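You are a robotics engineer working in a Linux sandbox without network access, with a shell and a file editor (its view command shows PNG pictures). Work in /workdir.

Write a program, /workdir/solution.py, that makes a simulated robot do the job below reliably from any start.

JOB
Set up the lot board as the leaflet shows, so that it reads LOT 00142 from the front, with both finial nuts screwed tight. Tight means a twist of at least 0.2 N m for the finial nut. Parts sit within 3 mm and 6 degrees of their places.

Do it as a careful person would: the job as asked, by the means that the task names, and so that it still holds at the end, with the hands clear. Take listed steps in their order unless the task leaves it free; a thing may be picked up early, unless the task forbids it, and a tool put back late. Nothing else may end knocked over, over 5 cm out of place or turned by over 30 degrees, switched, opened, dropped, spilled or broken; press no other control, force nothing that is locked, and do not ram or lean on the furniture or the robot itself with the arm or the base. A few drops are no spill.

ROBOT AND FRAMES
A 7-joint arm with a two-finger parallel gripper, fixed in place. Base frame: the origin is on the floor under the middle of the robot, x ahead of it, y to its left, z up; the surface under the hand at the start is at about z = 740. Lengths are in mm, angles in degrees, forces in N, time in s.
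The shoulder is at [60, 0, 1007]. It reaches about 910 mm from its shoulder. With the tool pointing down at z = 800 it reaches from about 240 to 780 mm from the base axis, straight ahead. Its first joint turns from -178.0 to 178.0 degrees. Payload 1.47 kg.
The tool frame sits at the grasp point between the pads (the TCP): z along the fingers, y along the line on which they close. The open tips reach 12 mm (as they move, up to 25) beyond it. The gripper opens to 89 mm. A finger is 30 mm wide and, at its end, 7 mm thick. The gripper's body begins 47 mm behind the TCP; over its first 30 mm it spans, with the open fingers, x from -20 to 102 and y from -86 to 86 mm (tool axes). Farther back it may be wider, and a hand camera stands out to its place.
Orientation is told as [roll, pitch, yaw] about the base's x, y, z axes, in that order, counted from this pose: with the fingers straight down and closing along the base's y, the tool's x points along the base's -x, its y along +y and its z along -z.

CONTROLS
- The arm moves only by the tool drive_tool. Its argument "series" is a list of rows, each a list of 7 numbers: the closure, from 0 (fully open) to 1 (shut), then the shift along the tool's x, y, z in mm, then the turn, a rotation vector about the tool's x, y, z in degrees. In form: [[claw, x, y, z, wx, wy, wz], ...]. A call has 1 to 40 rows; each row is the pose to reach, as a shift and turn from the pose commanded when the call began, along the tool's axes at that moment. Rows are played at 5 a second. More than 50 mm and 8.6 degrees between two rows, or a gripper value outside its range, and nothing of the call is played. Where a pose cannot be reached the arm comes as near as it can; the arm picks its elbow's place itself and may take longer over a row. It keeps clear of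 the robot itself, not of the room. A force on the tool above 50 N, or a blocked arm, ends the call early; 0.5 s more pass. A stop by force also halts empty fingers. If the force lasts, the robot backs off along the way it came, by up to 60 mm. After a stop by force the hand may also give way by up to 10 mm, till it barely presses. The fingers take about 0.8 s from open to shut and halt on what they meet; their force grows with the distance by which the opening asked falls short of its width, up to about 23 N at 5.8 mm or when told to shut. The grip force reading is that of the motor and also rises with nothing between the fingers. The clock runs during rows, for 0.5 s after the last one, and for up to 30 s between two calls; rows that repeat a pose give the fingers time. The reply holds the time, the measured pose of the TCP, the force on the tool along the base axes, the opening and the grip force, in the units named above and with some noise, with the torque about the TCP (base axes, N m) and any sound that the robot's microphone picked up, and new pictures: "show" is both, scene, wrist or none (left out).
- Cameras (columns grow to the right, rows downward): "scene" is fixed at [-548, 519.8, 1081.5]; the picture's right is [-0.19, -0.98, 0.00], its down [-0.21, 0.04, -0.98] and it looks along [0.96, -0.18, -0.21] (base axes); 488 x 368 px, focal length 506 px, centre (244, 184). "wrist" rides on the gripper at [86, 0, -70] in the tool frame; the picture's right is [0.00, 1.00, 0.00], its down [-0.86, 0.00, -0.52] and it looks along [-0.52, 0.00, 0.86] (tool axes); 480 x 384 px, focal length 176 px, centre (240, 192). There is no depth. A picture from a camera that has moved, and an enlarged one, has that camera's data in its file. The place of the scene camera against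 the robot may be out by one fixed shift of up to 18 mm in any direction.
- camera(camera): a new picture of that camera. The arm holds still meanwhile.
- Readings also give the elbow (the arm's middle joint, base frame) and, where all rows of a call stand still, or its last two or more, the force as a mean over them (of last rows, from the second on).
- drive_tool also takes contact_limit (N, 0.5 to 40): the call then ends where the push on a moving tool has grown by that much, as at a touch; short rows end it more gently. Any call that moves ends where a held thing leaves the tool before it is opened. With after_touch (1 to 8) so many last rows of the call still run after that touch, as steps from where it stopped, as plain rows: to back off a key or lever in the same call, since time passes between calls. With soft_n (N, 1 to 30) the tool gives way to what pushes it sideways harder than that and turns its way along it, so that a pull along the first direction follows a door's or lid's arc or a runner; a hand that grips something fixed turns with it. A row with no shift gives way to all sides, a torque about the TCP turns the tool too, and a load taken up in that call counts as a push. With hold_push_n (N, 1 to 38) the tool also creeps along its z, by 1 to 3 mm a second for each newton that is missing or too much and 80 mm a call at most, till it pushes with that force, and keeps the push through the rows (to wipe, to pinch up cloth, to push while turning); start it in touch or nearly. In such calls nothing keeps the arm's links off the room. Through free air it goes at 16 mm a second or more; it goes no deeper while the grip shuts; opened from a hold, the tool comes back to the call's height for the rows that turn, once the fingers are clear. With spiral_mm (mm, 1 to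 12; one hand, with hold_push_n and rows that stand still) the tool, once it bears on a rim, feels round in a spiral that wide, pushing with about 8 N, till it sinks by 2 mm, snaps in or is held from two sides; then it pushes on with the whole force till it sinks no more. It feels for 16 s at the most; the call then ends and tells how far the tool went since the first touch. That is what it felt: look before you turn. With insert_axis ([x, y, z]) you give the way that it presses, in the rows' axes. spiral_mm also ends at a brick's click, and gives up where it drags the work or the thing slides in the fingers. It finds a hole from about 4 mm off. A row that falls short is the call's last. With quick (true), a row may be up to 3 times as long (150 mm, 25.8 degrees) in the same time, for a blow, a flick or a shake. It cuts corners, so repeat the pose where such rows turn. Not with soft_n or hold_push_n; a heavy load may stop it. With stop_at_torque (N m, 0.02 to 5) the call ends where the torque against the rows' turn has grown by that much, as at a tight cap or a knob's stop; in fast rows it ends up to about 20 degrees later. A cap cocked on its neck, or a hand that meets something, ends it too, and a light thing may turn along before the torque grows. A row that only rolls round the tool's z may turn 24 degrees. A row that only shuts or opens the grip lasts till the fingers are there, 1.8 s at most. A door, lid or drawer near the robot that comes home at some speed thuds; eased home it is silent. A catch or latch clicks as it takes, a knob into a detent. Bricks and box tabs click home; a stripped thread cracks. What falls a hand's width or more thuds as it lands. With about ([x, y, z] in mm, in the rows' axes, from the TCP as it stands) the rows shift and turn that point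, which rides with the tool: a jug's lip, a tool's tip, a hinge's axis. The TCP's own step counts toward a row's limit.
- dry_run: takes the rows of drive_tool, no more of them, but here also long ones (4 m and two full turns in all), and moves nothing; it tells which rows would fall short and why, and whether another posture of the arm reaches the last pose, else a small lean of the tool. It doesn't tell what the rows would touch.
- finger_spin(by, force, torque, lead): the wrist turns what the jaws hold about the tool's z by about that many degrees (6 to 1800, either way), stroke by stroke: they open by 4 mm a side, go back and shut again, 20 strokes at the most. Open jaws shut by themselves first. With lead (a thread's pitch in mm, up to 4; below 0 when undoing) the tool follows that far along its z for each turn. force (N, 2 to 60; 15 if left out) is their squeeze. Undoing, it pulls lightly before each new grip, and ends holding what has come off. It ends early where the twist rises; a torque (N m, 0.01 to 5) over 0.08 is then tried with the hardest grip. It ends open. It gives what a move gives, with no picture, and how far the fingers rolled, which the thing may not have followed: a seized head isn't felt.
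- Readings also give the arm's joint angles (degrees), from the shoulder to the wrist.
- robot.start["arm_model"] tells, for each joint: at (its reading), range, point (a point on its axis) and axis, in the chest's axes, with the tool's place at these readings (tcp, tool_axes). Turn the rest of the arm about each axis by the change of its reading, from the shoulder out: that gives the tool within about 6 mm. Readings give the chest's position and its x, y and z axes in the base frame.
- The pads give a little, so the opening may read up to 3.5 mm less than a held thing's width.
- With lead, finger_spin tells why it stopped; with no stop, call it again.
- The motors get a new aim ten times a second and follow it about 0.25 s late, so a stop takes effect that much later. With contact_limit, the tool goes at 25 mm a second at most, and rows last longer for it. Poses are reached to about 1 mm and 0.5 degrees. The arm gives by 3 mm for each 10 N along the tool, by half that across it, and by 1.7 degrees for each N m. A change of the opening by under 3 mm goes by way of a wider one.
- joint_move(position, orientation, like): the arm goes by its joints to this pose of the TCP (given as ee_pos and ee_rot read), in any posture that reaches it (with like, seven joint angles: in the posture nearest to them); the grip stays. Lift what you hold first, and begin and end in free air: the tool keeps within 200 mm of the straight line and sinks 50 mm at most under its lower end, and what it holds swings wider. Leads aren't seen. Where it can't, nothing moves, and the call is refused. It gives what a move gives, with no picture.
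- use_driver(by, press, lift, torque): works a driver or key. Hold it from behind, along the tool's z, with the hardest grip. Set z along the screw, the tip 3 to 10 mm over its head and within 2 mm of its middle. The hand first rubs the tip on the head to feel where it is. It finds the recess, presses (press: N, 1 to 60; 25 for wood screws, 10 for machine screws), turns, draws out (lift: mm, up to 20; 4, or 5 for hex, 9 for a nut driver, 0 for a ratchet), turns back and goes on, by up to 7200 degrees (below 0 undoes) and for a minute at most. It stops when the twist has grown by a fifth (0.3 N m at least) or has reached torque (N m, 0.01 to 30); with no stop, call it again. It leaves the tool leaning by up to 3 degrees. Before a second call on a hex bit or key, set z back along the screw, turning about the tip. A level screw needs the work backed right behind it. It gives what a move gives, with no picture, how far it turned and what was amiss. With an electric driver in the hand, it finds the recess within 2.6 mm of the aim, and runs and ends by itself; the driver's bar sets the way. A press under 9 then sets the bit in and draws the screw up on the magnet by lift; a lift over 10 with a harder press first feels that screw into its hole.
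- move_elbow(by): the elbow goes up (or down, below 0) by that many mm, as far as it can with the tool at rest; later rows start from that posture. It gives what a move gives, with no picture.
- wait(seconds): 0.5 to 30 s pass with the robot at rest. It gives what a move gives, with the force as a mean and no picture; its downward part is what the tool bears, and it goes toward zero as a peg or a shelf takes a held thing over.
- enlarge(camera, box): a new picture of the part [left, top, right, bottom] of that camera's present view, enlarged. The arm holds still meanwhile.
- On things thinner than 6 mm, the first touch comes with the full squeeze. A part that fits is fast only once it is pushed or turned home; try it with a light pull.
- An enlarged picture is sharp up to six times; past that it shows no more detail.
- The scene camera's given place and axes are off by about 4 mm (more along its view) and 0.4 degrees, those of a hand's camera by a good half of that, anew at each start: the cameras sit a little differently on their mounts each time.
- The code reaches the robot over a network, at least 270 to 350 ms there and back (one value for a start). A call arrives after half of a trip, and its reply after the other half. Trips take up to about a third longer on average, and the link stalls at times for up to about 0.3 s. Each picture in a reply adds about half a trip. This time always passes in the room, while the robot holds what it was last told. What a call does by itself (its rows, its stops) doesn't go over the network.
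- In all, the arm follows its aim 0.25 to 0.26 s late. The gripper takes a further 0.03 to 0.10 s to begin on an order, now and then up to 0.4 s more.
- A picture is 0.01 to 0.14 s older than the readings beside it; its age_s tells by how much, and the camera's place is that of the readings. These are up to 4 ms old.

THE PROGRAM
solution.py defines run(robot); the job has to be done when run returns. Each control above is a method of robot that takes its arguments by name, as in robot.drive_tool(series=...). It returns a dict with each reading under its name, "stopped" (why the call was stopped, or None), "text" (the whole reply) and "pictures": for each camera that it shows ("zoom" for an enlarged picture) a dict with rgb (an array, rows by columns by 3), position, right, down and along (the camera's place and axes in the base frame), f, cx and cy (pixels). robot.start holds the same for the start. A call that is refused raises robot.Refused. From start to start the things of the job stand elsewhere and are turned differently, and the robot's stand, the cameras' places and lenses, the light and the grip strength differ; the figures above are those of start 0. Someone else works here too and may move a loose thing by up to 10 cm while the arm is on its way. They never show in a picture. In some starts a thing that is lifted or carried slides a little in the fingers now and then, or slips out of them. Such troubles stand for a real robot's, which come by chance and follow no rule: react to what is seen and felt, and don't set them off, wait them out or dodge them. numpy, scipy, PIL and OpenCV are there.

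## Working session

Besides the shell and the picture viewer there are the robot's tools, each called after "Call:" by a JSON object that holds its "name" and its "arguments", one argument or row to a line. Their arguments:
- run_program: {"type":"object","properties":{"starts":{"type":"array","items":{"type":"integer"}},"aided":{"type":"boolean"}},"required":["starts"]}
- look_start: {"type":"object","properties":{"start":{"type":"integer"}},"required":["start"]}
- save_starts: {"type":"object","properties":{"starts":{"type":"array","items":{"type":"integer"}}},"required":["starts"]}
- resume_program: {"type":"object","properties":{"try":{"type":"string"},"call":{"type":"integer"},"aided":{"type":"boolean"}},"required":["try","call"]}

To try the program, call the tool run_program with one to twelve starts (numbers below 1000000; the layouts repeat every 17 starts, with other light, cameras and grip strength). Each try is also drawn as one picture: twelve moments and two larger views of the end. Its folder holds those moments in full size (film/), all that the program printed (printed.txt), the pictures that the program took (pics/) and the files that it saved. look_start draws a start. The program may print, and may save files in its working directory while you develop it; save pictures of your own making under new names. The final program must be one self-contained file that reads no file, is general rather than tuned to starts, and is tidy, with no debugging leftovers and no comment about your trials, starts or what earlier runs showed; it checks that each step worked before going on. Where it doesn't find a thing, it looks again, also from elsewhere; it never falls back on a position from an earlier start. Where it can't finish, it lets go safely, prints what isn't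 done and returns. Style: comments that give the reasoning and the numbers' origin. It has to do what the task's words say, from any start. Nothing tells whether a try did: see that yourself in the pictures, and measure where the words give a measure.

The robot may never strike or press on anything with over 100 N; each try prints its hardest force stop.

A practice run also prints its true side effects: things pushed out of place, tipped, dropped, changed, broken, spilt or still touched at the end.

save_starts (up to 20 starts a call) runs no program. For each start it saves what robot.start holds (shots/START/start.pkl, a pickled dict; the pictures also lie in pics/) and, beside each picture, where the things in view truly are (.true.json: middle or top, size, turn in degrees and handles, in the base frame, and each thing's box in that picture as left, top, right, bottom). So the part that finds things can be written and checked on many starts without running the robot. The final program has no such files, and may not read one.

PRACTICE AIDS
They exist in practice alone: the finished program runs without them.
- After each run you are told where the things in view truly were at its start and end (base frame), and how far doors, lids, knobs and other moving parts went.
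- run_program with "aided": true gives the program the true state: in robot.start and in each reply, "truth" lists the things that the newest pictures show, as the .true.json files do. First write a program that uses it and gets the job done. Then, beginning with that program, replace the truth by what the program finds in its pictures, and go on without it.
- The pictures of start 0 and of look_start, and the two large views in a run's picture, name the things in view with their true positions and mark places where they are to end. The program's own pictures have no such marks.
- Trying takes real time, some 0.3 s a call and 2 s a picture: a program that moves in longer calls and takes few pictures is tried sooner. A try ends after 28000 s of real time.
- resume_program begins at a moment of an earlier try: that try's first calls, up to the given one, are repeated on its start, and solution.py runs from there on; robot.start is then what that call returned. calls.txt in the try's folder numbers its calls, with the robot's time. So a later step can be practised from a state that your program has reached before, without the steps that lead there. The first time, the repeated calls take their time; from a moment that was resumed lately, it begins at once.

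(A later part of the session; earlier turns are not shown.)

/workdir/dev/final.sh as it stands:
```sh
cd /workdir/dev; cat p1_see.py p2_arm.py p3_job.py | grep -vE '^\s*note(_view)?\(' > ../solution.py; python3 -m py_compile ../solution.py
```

```bash
cd /workdir; sh dev/final.sh; for d in runs/061_*; do echo $d; grep -E '^  spin|TROUBLE' $d/log.txt | sed -E "s/.*fingers rolled: ([-0-9.]+)', 'strokes: ([0-9]+)'(, 'stopped: the twist)?.*/\1\/\2\3/" | tr '\n' ' '; echo; done
```

```text
runs/061_start109
TROUBLE the tile 0 slipped out of the fingers [481.5, 308.8, 970.4, -55.7] 107.9 TROUBLE the tile 0 slipped out of the fingers [86.3, 413.9, 906.8, 179.65] 314.5 720.0/5 720.0/5 720.0/5 285.0/4, 'stopped: the twist 720.0/5 720.0/5 720.0/5 84.0/3, 'stopped: the twist 
runs/061_start123
TROUBLE the tile 0 slipped out of the fingers [423.9, 294.3, 971.1, -43.77] 112.4 TROUBLE the header bar slipped out of the fingers [388.1, 154.6, 950.1, 153.0] 607.9 720.0/6 720.0/5 720.0/5 720.0/5 720.0/8 288.0/8 246.0/4, 'stopped: the twist 720.0/5 720.0/6 720.0/6 668.0/8 1.0/2, 'stopped: the twist 
runs/061_start139
720.0/5 720.0/5 720.0/5 720.0/5 720.0/7 551.0/8, 'stopped: the twist 720.0/5 720.0/5 720.0/5 398.0/7, 'stopped: the twist 
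runs/061_start158
720.0/5 720.0/6 720.0/6 230.0/8, 'stopped: the twist 720.0/5 720.0/5 720.0/5 529.0/9 2.0/2, 'stopped: the twist 
runs/061_start163
720.0/5 720.0/5 720.0/5 720.0/5 297.0/9, 'stopped: the twist TROUBLE the finial nut slipped out of the fingers [436.1, 165.3, 964.0, -149.8] 877.9 720.0/5 720.0/5 720.0/5 483.0/8, 'stopped: the twist 
runs/061_start95
720.0/5 720.0/5 720.0/5 318.0/4, 'stopped: the twist 720.0/5 720.0/5 720.0/5 537.0/8, 'stopped: the twist 
```

```bash
cd /workdir; python3 dev/lint.py; md5sum solution.py; cp solution.py dev/final_v1.py; tail -22 solution.py
```

```text
word 514 The bands start 9 mm out, as side faces show there when seen at a slant.
word 2206 def run(robot):
never used run
attrs unread set() 2220 lines
1b9a21911c2ab711a0ce6465f8d179b2  solution.py
                self.put_back()
        with suppress(Trouble):
            if arm.load:        # no way back, so onto whatever is below
                arm.line(at_height(arm.T, TABLE), 10, contact_limit=4)
                self.release(arm.held_at + 16)
            self.survey_view(polar(arm.T if self.frame is None else self.frame)[1])


def run(robot):
    job = Job(robot)
    steps = [("finding the things", job.survey), ("measuring the frame", job.calibrate),
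             *[(f"tile {digit} in slot {slot + 1}", job.set_tile, slot) for slot, digit in enumerate(NUMBER)],
             ("reading the number", job.read_board), ("the header bar", job.set_bar),
             ("the left finial nut", job.set_nut, -STUD_X), ("the right finial nut", job.set_nut, STUD_X)]
    try:
        while steps:
            job.persist(*steps[0][1:])
            steps.pop(0)
        print(f"Done: the board reads LOT {NUMBER}, and both finial nuts are tight.")
    except Exception as why:        # whatever has ended the job, the hand must still let go safely
        print(f"Stopped: {why}. Not done: {', '.join(step[0] for step in steps)}.")
    job.stand_clear()
```

Call:
{"name": "run_program", "arguments": {
  "starts": [164,165,166,167,168,169,170,171,172,173,174,175]
}}

```text
start 164: the program ran to its end; ended at 1027 s after 351 calls; force stops 0; side effects: none; picture: runs/062_start164/film.png
truly, at the start (base frame, mm): lot board frame middle [370.0, 463.0, 809.0], turned -51.0 degrees; number zero tile middle [94.0, 663.0, 782.0], turned -29.0 degrees; number zero tile middle [662.0, 171.0, 782.0], turned -39.0 degrees; number one tile middle [532.0, 278.0, 782.0], turned -39.0 degrees; number four tile middle [45.0, 690.0, 782.0], turned -29.0 degrees; number two tile middle [575.0, 242.0, 782.0], turned -39.0 degrees; header bar middle [283.0, 366.0, 754.0], turned 125.0 degrees; finial nut middle [149.0, 387.0, 757.0], turned 91.0 degrees; finial nut middle [379.0, 169.0, 757.0], turned -154.0 degrees; number seven tile middle [143.0, 636.0, 782.0], turned -29.0 degrees
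truly, at the end (base frame, mm): lot board frame middle [370.0, 463.0, 809.0], turned -51.0 degrees; number zero tile middle [338.0, 502.0, 800.0], turned -51.0 degrees; number zero tile middle [307.0, 541.0, 800.0], turned -51.0 degrees; number one tile middle [370.0, 463.0, 800.0], turned -51.0 degrees; number four tile middle [402.0, 423.0, 800.0], turned -51.0 degrees; number two tile middle [433.0, 385.0, 800.0], turned -51.0 degrees; header bar middle [371.0, 462.0, 852.0], turned -51.0 degrees; finial nut middle [281.0, 573.0, 883.0], turned -51.0 degrees; finial nut middle [459.0, 352.0, 883.0], turned -83.0 degrees
Trying again: the finial nut slipped out of the fingers.
Done: the board reads LOT 00142, and both finial nuts are tight.

start 165: the program ran to its end; ended at 981 s after 318 calls; force stops 0; side effects: none; picture: runs/062_start165/film.png
truly, at the start (base frame, mm): lot board frame middle [408.0, 355.0, 809.0], turned -41.0 degrees; number zero tile middle [225.0, 579.0, 782.0], turned -35.0 degrees; number zero tile middle [690.0, 94.0, 782.0], turned -50.0 degrees; number one tile middle [582.0, 222.0, 782.0], turned -50.0 degrees; number four tile middle [179.0, 611.0, 782.0], turned -35.0 degrees; number two tile middle [618.0, 179.0, 782.0], turned -50.0 degrees; header bar middle [387.0, 216.0, 754.0], turned -43.0 degrees; finial nut middle [156.0, 458.0, 757.0], turned 59.0 degrees; finial nut middle [587.0, 102.0, 757.0], turned 132.0 degrees; number nine tile middle [654.0, 136.0, 782.0], turned -50.0 degrees; tile holder middle [636.0, 158.0, 752.0], turned -50.0 degrees
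truly, at the end (base frame, mm): lot board frame middle [407.0, 354.0, 809.0], turned -41.0 degrees; number zero tile middle [370.0, 386.0, 800.0], turned -41.0 degrees; number zero tile middle [332.0, 420.0, 800.0], turned -41.0 degrees; number one tile middle [407.0, 354.0, 800.0], turned -41.0 degrees; number four tile middle [445.0, 321.0, 800.0], turned -41.0 degrees; number two tile middle [483.0, 288.0, 800.0], turned -41.0 degrees; header bar middle [408.0, 354.0, 852.0], turned -41.0 degrees; finial nut middle [301.0, 448.0, 883.0], turned -71.0 degrees; finial nut middle [514.0, 260.0, 883.0], turned 27.0 degrees
Done: the board reads LOT 00142, and both finial nuts are tight.

start 166: the program ran to its end; ended at 1131 s after 320 calls; force stops 0; side effects: none; picture: runs/062_start166/film.png
truly, at the start (base frame, mm): lot board frame middle [444.0, 278.0, 809.0], turned 147.0 degrees; number zero tile middle [270.0, 548.0, 782.0], turned -33.0 degrees; number zero tile middle [711.0, -67.0, 782.0], turned -64.0 degrees; number one tile middle [636.0, 83.0, 782.0], turned -64.0 degrees; number four tile middle [223.0, 579.0, 782.0], turned -33.0 degrees; number two tile middle [661.0, 33.0, 782.0], turned -64.0 degrees; header bar middle [370.0, 119.0, 754.0], turned -40.0 degrees; finial nut middle [193.0, 320.0, 757.0], turned -129.0 degrees; finial nut middle [513.0, -41.0, 757.0], turned 109.0 degrees; leaflet middle [590.0, 411.0, 873.0], turned -46.0 degrees; number seven tile middle [317.0, 517.0, 782.0], turned -33.0 degrees; tile holder middle [270.0, 548.0, 752.0], turned -33.0 degrees
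truly, at the end (base frame, mm): lot board frame middle [444.0, 277.0, 809.0], turned 147.0 degrees; number zero tile middle [485.0, 251.0, 800.0], turned 147.0 degrees; number zero tile middle [528.0, 224.0, 800.0], turned 147.0 degrees; number one tile middle [444.0, 278.0, 800.0], turned 147.0 degrees; number four tile middle [402.0, 304.0, 800.0], turned 147.0 degrees; number two tile middle [359.0, 332.0, 800.0], turned 147.0 degrees; header bar middle [444.0, 278.0, 852.0], turned 147.0 degrees; finial nut middle [324.0, 354.0, 883.0], turned 117.0 degrees; finial nut middle [563.0, 201.0, 883.0], turned -118.0 degrees
Done: the board reads LOT 00142, and both finial nuts are tight.

start 167: the program ran to its end; ended at 1098 s after 335 calls; force stops 0; side effects: none; picture: runs/062_start167/film.png
truly, at the start (base frame, mm): lot board frame middle [408.0, 433.0, 809.0], turned -52.0 degrees; number zero tile middle [200.0, 628.0, 782.0], turned -62.0 degrees; number zero tile middle [692.0, 107.0, 782.0], turned -65.0 degrees; number one tile middle [621.0, 259.0, 782.0], turned -65.0 degrees; number four tile middle [174.0, 677.0, 782.0], turned -62.0 degrees; number two tile middle [644.0, 209.0, 782.0], turned -65.0 degrees; header bar middle [347.0, 322.0, 754.0], turned 129.0 degrees; finial nut middle [148.0, 522.0, 757.0], turned 111.0 degrees; finial nut middle [476.0, 140.0, 757.0], turned 62.0 degrees; leaflet middle [573.0, 540.0, 873.0], turned -44.0 degrees; number nine tile middle [668.0, 158.0, 782.0], turned -65.0 degrees; tile holder middle [656.0, 183.0, 752.0], turned -65.0 degrees; number seven tile middle [227.0, 578.0, 782.0], turned -62.0 degrees
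truly, at the end (base frame, mm): lot board frame middle [407.0, 432.0, 809.0], turned -52.0 degrees; number zero tile middle [377.0, 471.0, 800.0], turned -52.0 degrees; number zero tile middle [346.0, 511.0, 800.0], turned -52.0 degrees; number one tile middle [407.0, 432.0, 800.0], turned -52.0 degrees; number four tile middle [438.0, 392.0, 800.0], turned -52.0 degrees; number two tile middle [468.0, 353.0, 800.0], turned -52.0 degrees; header bar middle [407.0, 431.0, 852.0], turned -52.0 degrees; finial nut middle [320.0, 544.0, 883.0], turned -122.0 degrees; finial nut middle [494.0, 320.0, 883.0], turned -162.0 degrees
Trying again: the finial nut has moved.
Done: the board reads LOT 00142, and both finial nuts are tight.

start 168: the program ran to its end; ended at 1110 s after 349 calls; force stops 0; side effects: none; picture: runs/062_start168/film.png
truly, at the start (base frame, mm): lot board frame middle [440.0, 326.0, 809.0], turned -36.0 degrees; number zero tile middle [179.0, 481.0, 782.0], turned -28.0 degrees; number zero tile middle [727.0, -2.0, 782.0], turned -37.0 degrees; number one tile middle [593.0, 100.0, 782.0], turned -37.0 degrees; number four tile middle [129.0, 507.0, 782.0], turned -28.0 degrees; number two tile middle [637.0, 66.0, 782.0], turned -37.0 degrees; header bar middle [334.0, 209.0, 754.0], turned -62.0 degrees; finial nut middle [138.0, 321.0, 757.0], turned 149.0 degrees; finial nut middle [447.0, 31.0, 757.0], turned 165.0 degrees; number nine tile middle [682.0, 32.0, 782.0], turned -37.0 degrees; tile holder middle [660.0, 49.0, 752.0], turned -37.0 degrees
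truly, at the end (base frame, mm): lot board frame middle [440.0, 325.0, 809.0], turned -36.0 degrees; number zero tile middle [399.0, 354.0, 800.0], turned -35.0 degrees; number zero tile middle [358.0, 384.0, 800.0], turned -36.0 degrees; number one tile middle [439.0, 325.0, 800.0], turned -36.0 degrees; number four tile middle [480.0, 296.0, 800.0], turned -36.0 degrees; number two tile middle [520.0, 266.0, 800.0], turned -36.0 degrees; header bar middle [439.0, 326.0, 852.0], turned -36.0 degrees; finial nut middle [325.0, 408.0, 883.0], turned 26.0 degrees; finial nut middle [555.0, 242.0, 883.0], turned -68.0 degrees
Trying again: the header bar has moved.
Done: the board reads LOT 00142, and both finial nuts are tight.

start 169: the program ran to its end; ended at 1081 s after 350 calls; force stops 0; side effects: none; picture: runs/062_start169/film.png
truly, at the start (base frame, mm): lot board frame middle [355.0, 469.0, 809.0], turned 132.0 degrees; number zero tile middle [172.0, 674.0, 782.0], turned -53.0 degrees; number zero tile middle [703.0, 216.0, 782.0], turned -15.0 degrees; number one tile middle [541.0, 260.0, 782.0], turned -15.0 degrees; number four tile middle [139.0, 719.0, 782.0], turned -53.0 degrees; number two tile middle [595.0, 245.0, 782.0], turned -15.0 degrees; header bar middle [267.0, 367.0, 754.0], turned -48.0 degrees; finial nut middle [97.0, 528.0, 757.0], turned 120.0 degrees; finial nut middle [482.0, 304.0, 757.0], turned 135.0 degrees; number seven tile middle [206.0, 629.0, 782.0], turned -53.0 degrees; tile holder middle [172.0, 674.0, 752.0], turned -53.0 degrees
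truly, at the end (base frame, mm): lot board frame middle [355.0, 469.0, 809.0], turned 132.0 degrees; number zero tile middle [388.0, 432.0, 800.0], turned 132.0 degrees; number zero tile middle [422.0, 394.0, 800.0], turned 132.0 degrees; number one tile middle [355.0, 469.0, 800.0], turned 132.0 degrees; number four tile middle [322.0, 506.0, 800.0], turned 132.0 degrees; number two tile middle [288.0, 543.0, 800.0], turned 132.0 degrees; header bar middle [355.0, 469.0, 852.0], turned 132.0 degrees; finial nut middle [260.0, 574.0, 883.0], turned -29.0 degrees; finial nut middle [450.0, 363.0, 883.0], turned -78.0 degrees
Trying again: the finial nut has moved.
Done: the board reads LOT 00142, and both finial nuts are tight.

start 170: the program ran to its end; ended at 965 s after 301 calls; force stops 0; side effects: none; picture: runs/062_start170/film.png
truly, at the start (base frame, mm): lot board frame middle [366.0, 342.0, 809.0], turned -50.0 degrees; number zero tile middle [120.0, 545.0, 782.0], turned -60.0 degrees; number zero tile middle [678.0, 37.0, 782.0], turned -39.0 degrees; number one tile middle [547.0, 143.0, 782.0], turned -39.0 degrees; number four tile middle [92.0, 593.0, 782.0], turned -60.0 degrees; number two tile middle [591.0, 108.0, 782.0], turned -39.0 degrees; header bar middle [310.0, 187.0, 754.0], turned 137.0 degrees; finial nut middle [170.0, 348.0, 757.0], turned 166.0 degrees; finial nut middle [516.0, 51.0, 757.0], turned 148.0 degrees; number seven tile middle [149.0, 496.0, 782.0], turned -60.0 degrees; tile holder middle [120.0, 545.0, 752.0], turned -60.0 degrees
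truly, at the end (base frame, mm): lot board frame middle [365.0, 342.0, 809.0], turned -50.0 degrees; number zero tile middle [334.0, 380.0, 800.0], turned -50.0 degrees; number zero tile middle [302.0, 418.0, 800.0], turned -50.0 degrees; number one tile middle [365.0, 341.0, 800.0], turned -50.0 degrees; number four tile middle [397.0, 303.0, 800.0], turned -50.0 degrees; number two tile middle [429.0, 265.0, 800.0], turned -50.0 degrees; header bar middle [366.0, 341.0, 852.0], turned -50.0 degrees; finial nut middle [275.0, 451.0, 883.0], turned 42.0 degrees; finial nut middle [456.0, 232.0, 883.0], turned -157.0 degrees
Done: the board reads LOT 00142, and both finial nuts are tight.

start 171: the program ran to its end; ended at 998 s after 319 calls; force stops 0; side effects: none; picture: runs/062_start171/film.png
truly, at the start (base frame, mm): lot board frame middle [386.0, 422.0, 809.0], turned 157.0 degrees; number zero tile middle [161.0, 600.0, 782.0], turned -7.0 degrees; number zero tile middle [671.0, 118.0, 782.0], turned -73.0 degrees; number one tile middle [623.0, 279.0, 782.0], turned -73.0 degrees; number four tile middle [106.0, 607.0, 782.0], turned -7.0 degrees; number two tile middle [639.0, 225.0, 782.0], turned -73.0 degrees; header bar middle [390.0, 121.0, 754.0], turned -47.0 degrees; finial nut middle [148.0, 450.0, 757.0], turned 75.0 degrees; finial nut middle [447.0, 188.0, 757.0], turned 158.0 degrees; number seven tile middle [217.0, 593.0, 782.0], turned -7.0 degrees; tile holder middle [161.0, 600.0, 752.0], turned -7.0 degrees; leaflet middle [511.0, 636.0, 873.0], turned -45.0 degrees
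truly, at the end (base frame, mm): lot board frame middle [386.0, 421.0, 809.0], turned 157.0 degrees; number zero tile middle [432.0, 401.0, 800.0], turned 157.0 degrees; number zero tile middle [477.0, 382.0, 800.0], turned 157.0 degrees; number one tile middle [386.0, 420.0, 800.0], turned 157.0 degrees; number four tile middle [340.0, 440.0, 800.0], turned 157.0 degrees; number two tile middle [294.0, 460.0, 800.0], turned 157.0 degrees; header bar middle [386.0, 420.0, 852.0], turned 157.0 degrees; finial nut middle [255.0, 477.0, 883.0], turned -40.0 degrees; finial nut middle [516.0, 365.0, 883.0], turned -90.0 degrees
Done: the board reads LOT 00142, and both finial nuts are tight.

start 172: the program ran to its end; ended at 1099 s after 342 calls; force stops 0; side effects: none; picture: runs/062_start172/film.png
truly, at the start (base frame, mm): lot board frame middle [370.0, 277.0, 809.0], turned 66.0 degrees; number zero tile middle [225.0, 536.0, 782.0], turned -33.0 degrees; number zero tile middle [621.0, 56.0, 782.0], turned -43.0 degrees; number one tile middle [498.0, 170.0, 782.0], turned -43.0 degrees; number four tile middle [178.0, 567.0, 782.0], turned -33.0 degrees; number two tile middle [539.0, 132.0, 782.0], turned -43.0 degrees; header bar middle [521.0, -50.0, 754.0], turned -39.0 degrees; finial nut middle [205.0, 443.0, 757.0], turned -106.0 degrees; finial nut middle [487.0, 78.0, 757.0], turned 55.0 degrees; number nine tile middle [580.0, 94.0, 782.0], turned -43.0 degrees; tile holder middle [560.0, 113.0, 752.0], turned -43.0 degrees
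truly, at the end (base frame, mm): lot board frame middle [369.0, 278.0, 809.0], turned 66.0 degrees; header bar middle [369.0, 279.0, 852.0], turned 66.0 degrees; finial nut middle [427.0, 407.0, 883.0], turned -84.0 degrees; finial nut middle [311.0, 148.0, 883.0], turned 42.0 degrees
Done: the board reads LOT 00142, and both finial nuts are tight.

start 173: the program ran to its end; ended at 1094 s after 324 calls; force stops 0; side effects: none; picture: runs/062_start173/film.png
truly, at the start (base frame, mm): lot board frame middle [356.0, 376.0, 809.0], turned -41.0 degrees; number zero tile middle [291.0, 623.0, 782.0], turned -49.0 degrees; number zero tile middle [657.0, 129.0, 782.0], turned -26.0 degrees; number one tile middle [505.0, 202.0, 782.0], turned -26.0 degrees; number four tile middle [255.0, 666.0, 782.0], turned -49.0 degrees; number two tile middle [556.0, 178.0, 782.0], turned -26.0 degrees; header bar middle [276.0, 279.0, 754.0], turned -52.0 degrees; finial nut middle [111.0, 414.0, 757.0], turned 115.0 degrees; finial nut middle [470.0, 90.0, 757.0], turned 137.0 degrees; number nine tile middle [606.0, 154.0, 782.0], turned -26.0 degrees; tile holder middle [581.0, 166.0, 752.0], turned -26.0 degrees; leaflet middle [621.0, 475.0, 873.0], turned -27.0 degrees
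truly, at the end (base frame, mm): lot board frame middle [355.0, 375.0, 809.0], turned -41.0 degrees; number zero tile middle [318.0, 408.0, 800.0], turned -41.0 degrees; number zero tile middle [281.0, 441.0, 800.0], turned -41.0 degrees; number one tile middle [355.0, 376.0, 800.0], turned -41.0 degrees; number four tile middle [393.0, 342.0, 800.0], turned -41.0 degrees; number two tile middle [430.0, 309.0, 800.0], turned -41.0 degrees; header bar middle [355.0, 376.0, 852.0], turned -41.0 degrees; finial nut middle [249.0, 469.0, 883.0], turned -34.0 degrees; finial nut middle [462.0, 281.0, 883.0], turned -116.0 degrees
Done: the board reads LOT 00142, and both finial nuts are tight.

start 174: the program ran to its end; ended at 1038 s after 343 calls; force stops 0; side effects: none; picture: runs/062_start174/film.png
truly, at the start (base frame, mm): lot board frame middle [465.0, 274.0, 809.0], turned -46.0 degrees; number zero tile middle [300.0, 553.0, 782.0], turned -56.0 degrees; number zero tile middle [754.0, -49.0, 782.0], turned -34.0 degrees; number one tile middle [615.0, 46.0, 782.0], turned -34.0 degrees; number four tile middle [269.0, 599.0, 782.0], turned -56.0 degrees; number two tile middle [662.0, 15.0, 782.0], turned -34.0 degrees; header bar middle [388.0, 155.0, 754.0], turned 153.0 degrees; finial nut middle [186.0, 375.0, 757.0], turned 150.0 degrees; finial nut middle [500.0, -49.0, 757.0], turned 170.0 degrees; number nine tile middle [708.0, -17.0, 782.0], turned -34.0 degrees; tile holder middle [685.0, -1.0, 752.0], turned -34.0 degrees; leaflet middle [589.0, 386.0, 873.0], turned -46.0 degrees
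truly, at the end (base frame, mm): lot board frame middle [464.0, 273.0, 809.0], turned -46.0 degrees; number zero tile middle [429.0, 309.0, 800.0], turned -46.0 degrees; number zero tile middle [395.0, 344.0, 800.0], turned -46.0 degrees; number one tile middle [464.0, 273.0, 800.0], turned -46.0 degrees; number four tile middle [499.0, 238.0, 800.0], turned -46.0 degrees; number two tile middle [534.0, 202.0, 800.0], turned -46.0 degrees; header bar middle [465.0, 274.0, 852.0], turned -46.0 degrees; finial nut middle [365.0, 375.0, 883.0], turned 15.0 degrees; finial nut middle [564.0, 172.0, 883.0], turned -71.0 degrees
Trying again: the header bar has moved.
Done: the board reads LOT 00142, and both finial nuts are tight.

start 175: the program ran to its end; ended at 1250 s after 464 calls; force stops 0; side effects: lb zero on the floor; picture: runs/062_start175/film.png
truly, at the start (base frame, mm): lot board frame middle [419.0, 316.0, 809.0], turned 141.0 degrees; number zero tile middle [206.0, 569.0, 782.0], turned -25.0 degrees; number zero tile middle [738.0, 41.0, 782.0], turned -35.0 degrees; number one tile middle [601.0, 139.0, 782.0], turned -35.0 degrees; number four tile middle [155.0, 592.0, 782.0], turned -25.0 degrees; number two tile middle [647.0, 106.0, 782.0], turned -35.0 degrees; header bar middle [544.0, 377.0, 754.0], turned -45.0 degrees; finial nut middle [347.0, 220.0, 757.0], turned -157.0 degrees; finial nut middle [479.0, 106.0, 757.0], turned -156.0 degrees; number nine tile middle [692.0, 74.0, 782.0], turned -35.0 degrees; tile holder middle [670.0, 90.0, 752.0], turned -35.0 degrees
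truly, at the end (base frame, mm): lot board frame middle [419.0, 316.0, 809.0], turned 141.0 degrees; number zero tile middle [377.0, 86.0, 3.0], turned -22.0 degrees; number zero tile middle [497.0, 253.0, 800.0], turned 141.0 degrees; number one tile middle [601.0, 139.0, 782.0], turned -35.0 degrees; number four tile middle [155.0, 592.0, 782.0], turned -25.0 degrees; number two tile middle [647.0, 106.0, 782.0], turned -35.0 degrees; header bar middle [544.0, 377.0, 754.0], turned -46.0 degrees; finial nut middle [347.0, 220.0, 757.0], turned -157.0 degrees; finial nut middle [479.0, 106.0, 757.0], turned -156.0 degrees
Trying again: the tile 0 slipped out of the fingers.
Trying again: the tile 0 slipped out of the fingers.
Trying again: the tile 0 isn't to be seen.
Trying again: the tile 0 isn't to be seen.
Trying again: the tile 0 isn't to be seen.
Trying again: the tile 0 isn't to be seen.
Trying again: the tile 0 isn't to be seen.
Trying again: the tile 0 isn't to be seen.
Stopped: the step has failed eight times. Not done: tile 0 in slot 2, tile 1 in slot 3, tile 4 in slot 4, tile 2 in slot 5, reading the number, the header bar, the left finial nut, the right finial nut.
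```

```bash
cd /workdir; md5sum solution.py dev/final_v1.py; ls runs | tail -20; cat runs/062_start175/printed.txt; ls runs/062_start175 runs/062_start175/film; wc -l solution.py
```

```text
1b9a21911c2ab711a0ce6465f8d179b2  solution.py
1b9a21911c2ab711a0ce6465f8d179b2  dev/final_v1.py
059_start163
060_start158
061_start109
061_start123
061_start139
061_start158
061_start163
061_start95
062_start164
062_start165
062_start166
062_start167
062_start168
062_start169
062_start170
062_start171
062_start172
062_start173
062_start174
062_start175
Trying again: the tile 0 slipped out of the fingers.
Trying again: the tile 0 slipped out of the fingers.
Trying again: the tile 0 isn't to be seen.
Trying again: the tile 0 isn't to be seen.
Trying again: the tile 0 isn't to be seen.
Trying again: the tile 0 isn't to be seen.
Trying again: the tile 0 isn't to be seen.
Trying again: the tile 0 isn't to be seen.
Stopped: the step has failed eight times. Not done: tile 0 in slot 2, tile 1 in slot 3, tile 4 in slot 4, tile 2 in slot 5, reading the number, the header bar, the left finial nut, the right finial nut.
runs/062_start175:
calls.txt
film
film.png
pics
printed.txt
solution.py

runs/062_start175/film:
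00_0s.png
01_40s.png
02_96s.png
03_132s.png
04_189s.png
05_261s.png
06_378s.png
07_476s.png
08_703s.png
09_886s.png
10_1187s.png
11_1250s.png
2219 solution.py
```

View /workdir/runs/062_start175/film.png

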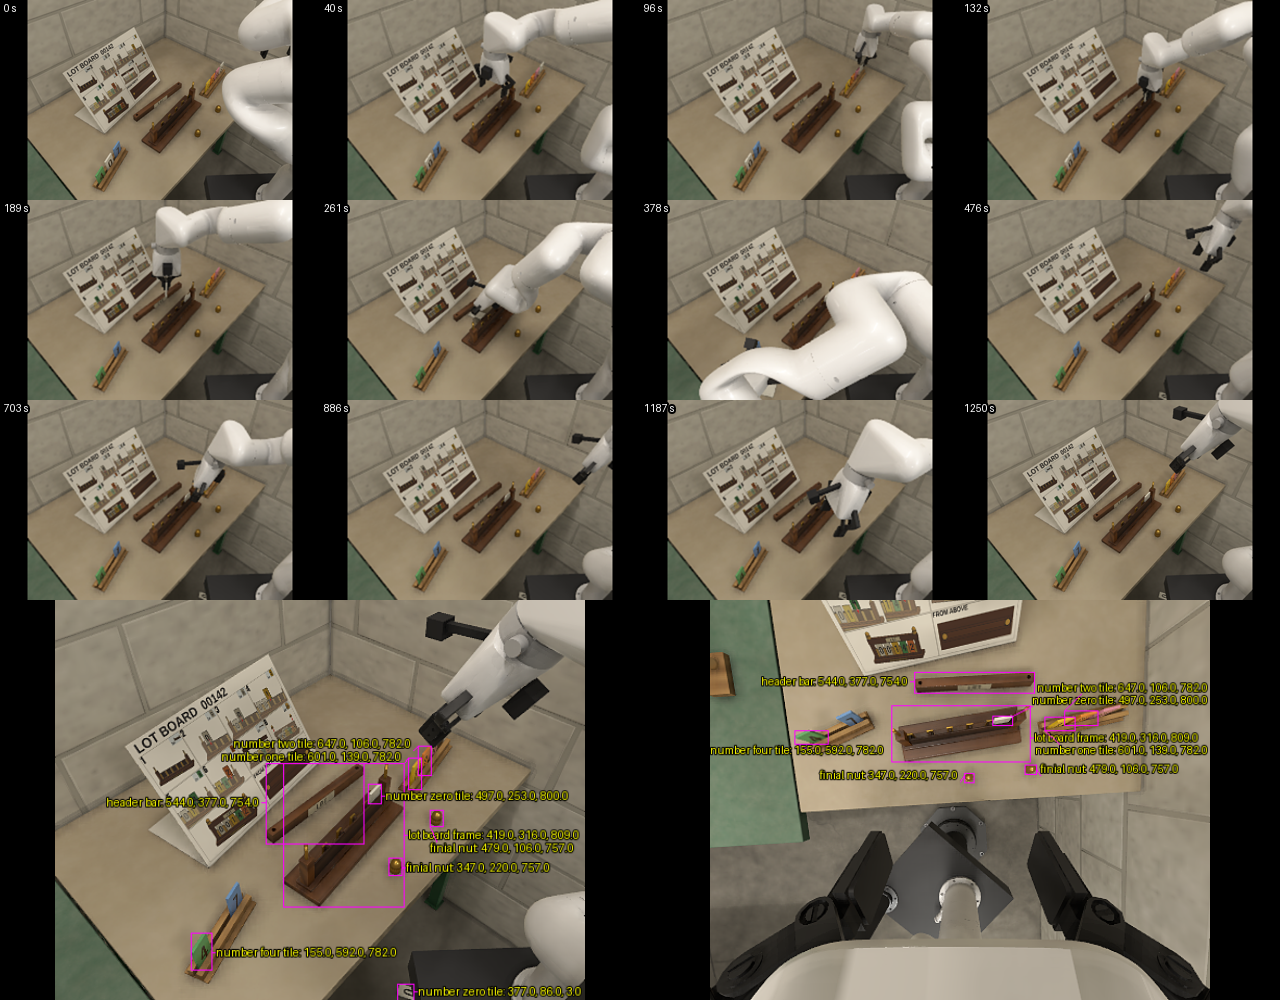

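View /workdir/runs/062_start172/film.png

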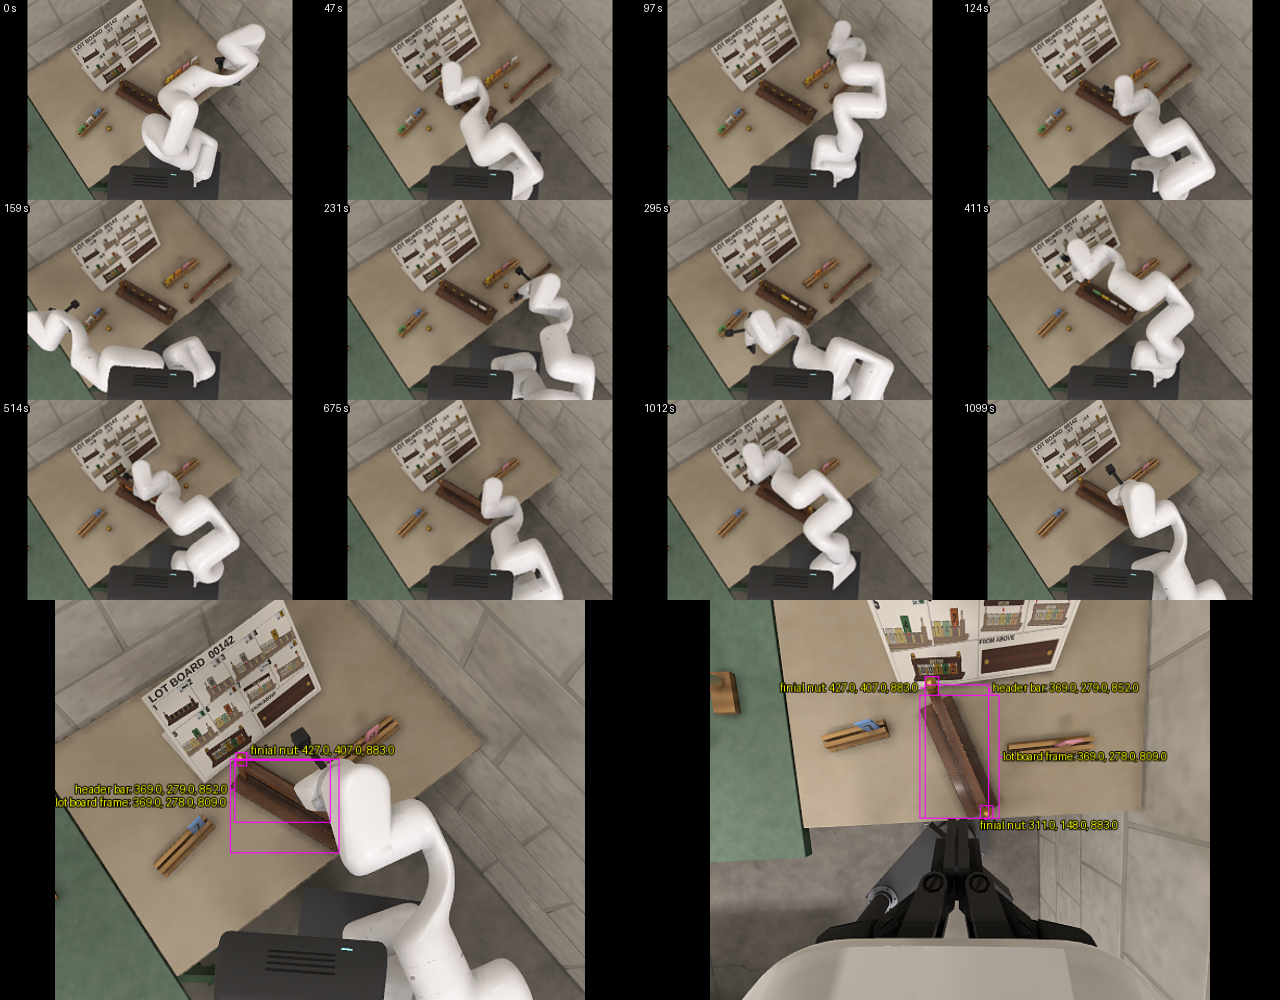

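```bash
cd /workdir; wc -l runs/062_start175/calls.txt; cut -c1-170 runs/062_start175/calls.txt | sed -n 60,190p; ls runs/062_start172/pics | grep -v json | tr '\n' ' '
```

```text
464 runs/062_start175/calls.txt
60 159.1 s drive_tool
61 159.4 s enlarge
62 161.9 s drive_tool
63 163.6 s drive_tool
64 168.9 s drive_tool
65 169.2 s enlarge
66 171.8 s drive_tool
67 172.8 s drive_tool
68 173.8 s drive_tool
69 174.8 s drive_tool
70 175.8 s drive_tool
71 177.9 s drive_tool
72 179.9 s drive_tool
73 181.7 s drive_tool
74 188.8 s drive_tool
75 191.2 s drive_tool
76 193.6 s drive_tool
77 195.7 s drive_tool
78 196.0 s enlarge
79 198.2 s drive_tool
80 198.5 s enlarge
81 200.6 s drive_tool
82 200.9 s enlarge
83 202.7 s drive_tool
84 203.1 s enlarge
85 206.0 s drive_tool
86 206.3 s enlarge
87 224.4 s drive_tool
88 224.7 s enlarge
89 227.8 s drive_tool
90 228.1 s enlarge
91 230.8 s drive_tool
92 231.1 s enlarge
93 233.6 s drive_tool
94 233.8 s enlarge
95 245.0 s drive_tool
96 245.3 s enlarge
97 249.0 s drive_tool
98 249.3 s enlarge
99 251.8 s drive_tool
100 254.6 s drive_tool
101 260.9 s drive_tool
102 261.9 s drive_tool
103 262.9 s drive_tool
104 265.3 s drive_tool
105 266.4 s drive_tool
106 268.4 s drive_tool
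107 270.4 s drive_tool
108 272.2 s drive_tool
109 278.1 s drive_tool
110 285.7 s drive_tool
111 286.7 s drive_tool
112 287.8 s drive_tool
113 290.1 s drive_tool
114 292.1 s drive_tool
115 293.9 s drive_tool
116 296.1 s drive_tool
117 297.8 s drive_tool
118 301.8 s drive_tool
119 302.1 s enlarge
120 304.6 s drive_tool
121 304.9 s enlarge
122 307.4 s drive_tool
123 307.7 s enlarge
124 320.2 s drive_tool
125 320.5 s enlarge
126 324.8 s drive_tool
127 325.1 s enlarge
128 328.1 s drive_tool
129 332.0 s drive_tool
130 337.5 s drive_tool
131 338.5 s drive_tool
132 340.9 s drive_tool
133 342.1 s drive_tool
134 343.1 s drive_tool
135 344.1 s drive_tool
136 346.1 s drive_tool
137 348.1 s drive_tool
138 349.9 s drive_tool
139 358.8 s drive_tool
140 366.7 s drive_tool
141 367.7 s drive_tool
142 370.5 s drive_tool
143 372.5 s drive_tool
144 374.1 s drive_tool
145 376.1 s drive_tool
146 378.2 s drive_tool
147 381.0 s drive_tool
148 381.3 s enlarge
149 383.8 s drive_tool
150 384.1 s enlarge
151 387.2 s drive_tool
152 387.5 s enlarge
153 399.1 s drive_tool
154 399.4 s enlarge
155 403.9 s drive_tool
156 404.1 s enlarge
157 407.0 s drive_tool
158 410.2 s drive_tool
159 416.6 s drive_tool
160 417.6 s drive_tool
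161 420.0 s drive_tool
162 421.0 s drive_tool
163 422.2 s drive_tool
164 423.2 s drive_tool
165 424.2 s drive_tool
166 426.2 s drive_tool
167 428.2 s drive_tool
168 430.2 s drive_tool
169 437.3 s drive_tool
170 439.5 s drive_tool
171 441.9 s drive_tool
172 443.8 s drive_tool
173 446.0 s drive_tool
174 448.4 s joint_move
175 452.3 s drive_tool
176 452.6 s enlarge
177 455.7 s drive_tool
178 456.0 s enlarge
179 458.5 s drive_tool
180 458.8 s enlarge
181 476.0 s drive_tool
182 476.3 s enlarge
183 478.3 s drive_tool
184 478.6 s enlarge
185 480.8 s drive_tool
186 481.1 s enlarge
187 483.5 s drive_tool
188 483.8 s enlarge
189 486.8 s drive_tool
190 487.1 s enlarge
000_scene.png 000_wrist.png 006_zoom.png 009_zoom.png 011_zoom.png 014_zoom.png 016_zoom.png 020_zoom.png 021_zoom.png 023_zoom.png 025_zoom.png 031_zoom.png 032_zoom.png 035_zoom.png 036_zoom.png 039_zoom.png 042_zoom.png 047_zoom.png 061_zoom.png 062_zoom.png 083_zoom.png 086_zoom.png 095_zoom.png 106_zoom.png 107_zoom.png 127_zoom.png 129_zoom.png 134_zoom.png 144_zoom.png 145_zoom.png 162_zoom.png 164_zoom.png 172_zoom.png 182_zoom.png 183_zoom.png 202_zoom.png 204_zoom.png 209_zoom.png 220_zoom.png 221_zoom.png 236_zoom.png 239_zoom.png 240_zoom.png 241_zoom.png 242_zoom.png 244_zoom.png 246_zoom.png 249_zoom.png 251_zoom.png 255_zoom.png 267_zoom.png 268_zoom.png 287_zoom.png 289_zoom.png 294_zoom.png 301_zoom.png 305_zoom.png 306_zoom.png 307_zoom.png 337_zoom.png 341_zoom.png 348_zoom.png 352_zoom.png 359_zoom.png 360_zoom.png 361_zoom.png 369_zoom.png 391_zoom.png 
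```

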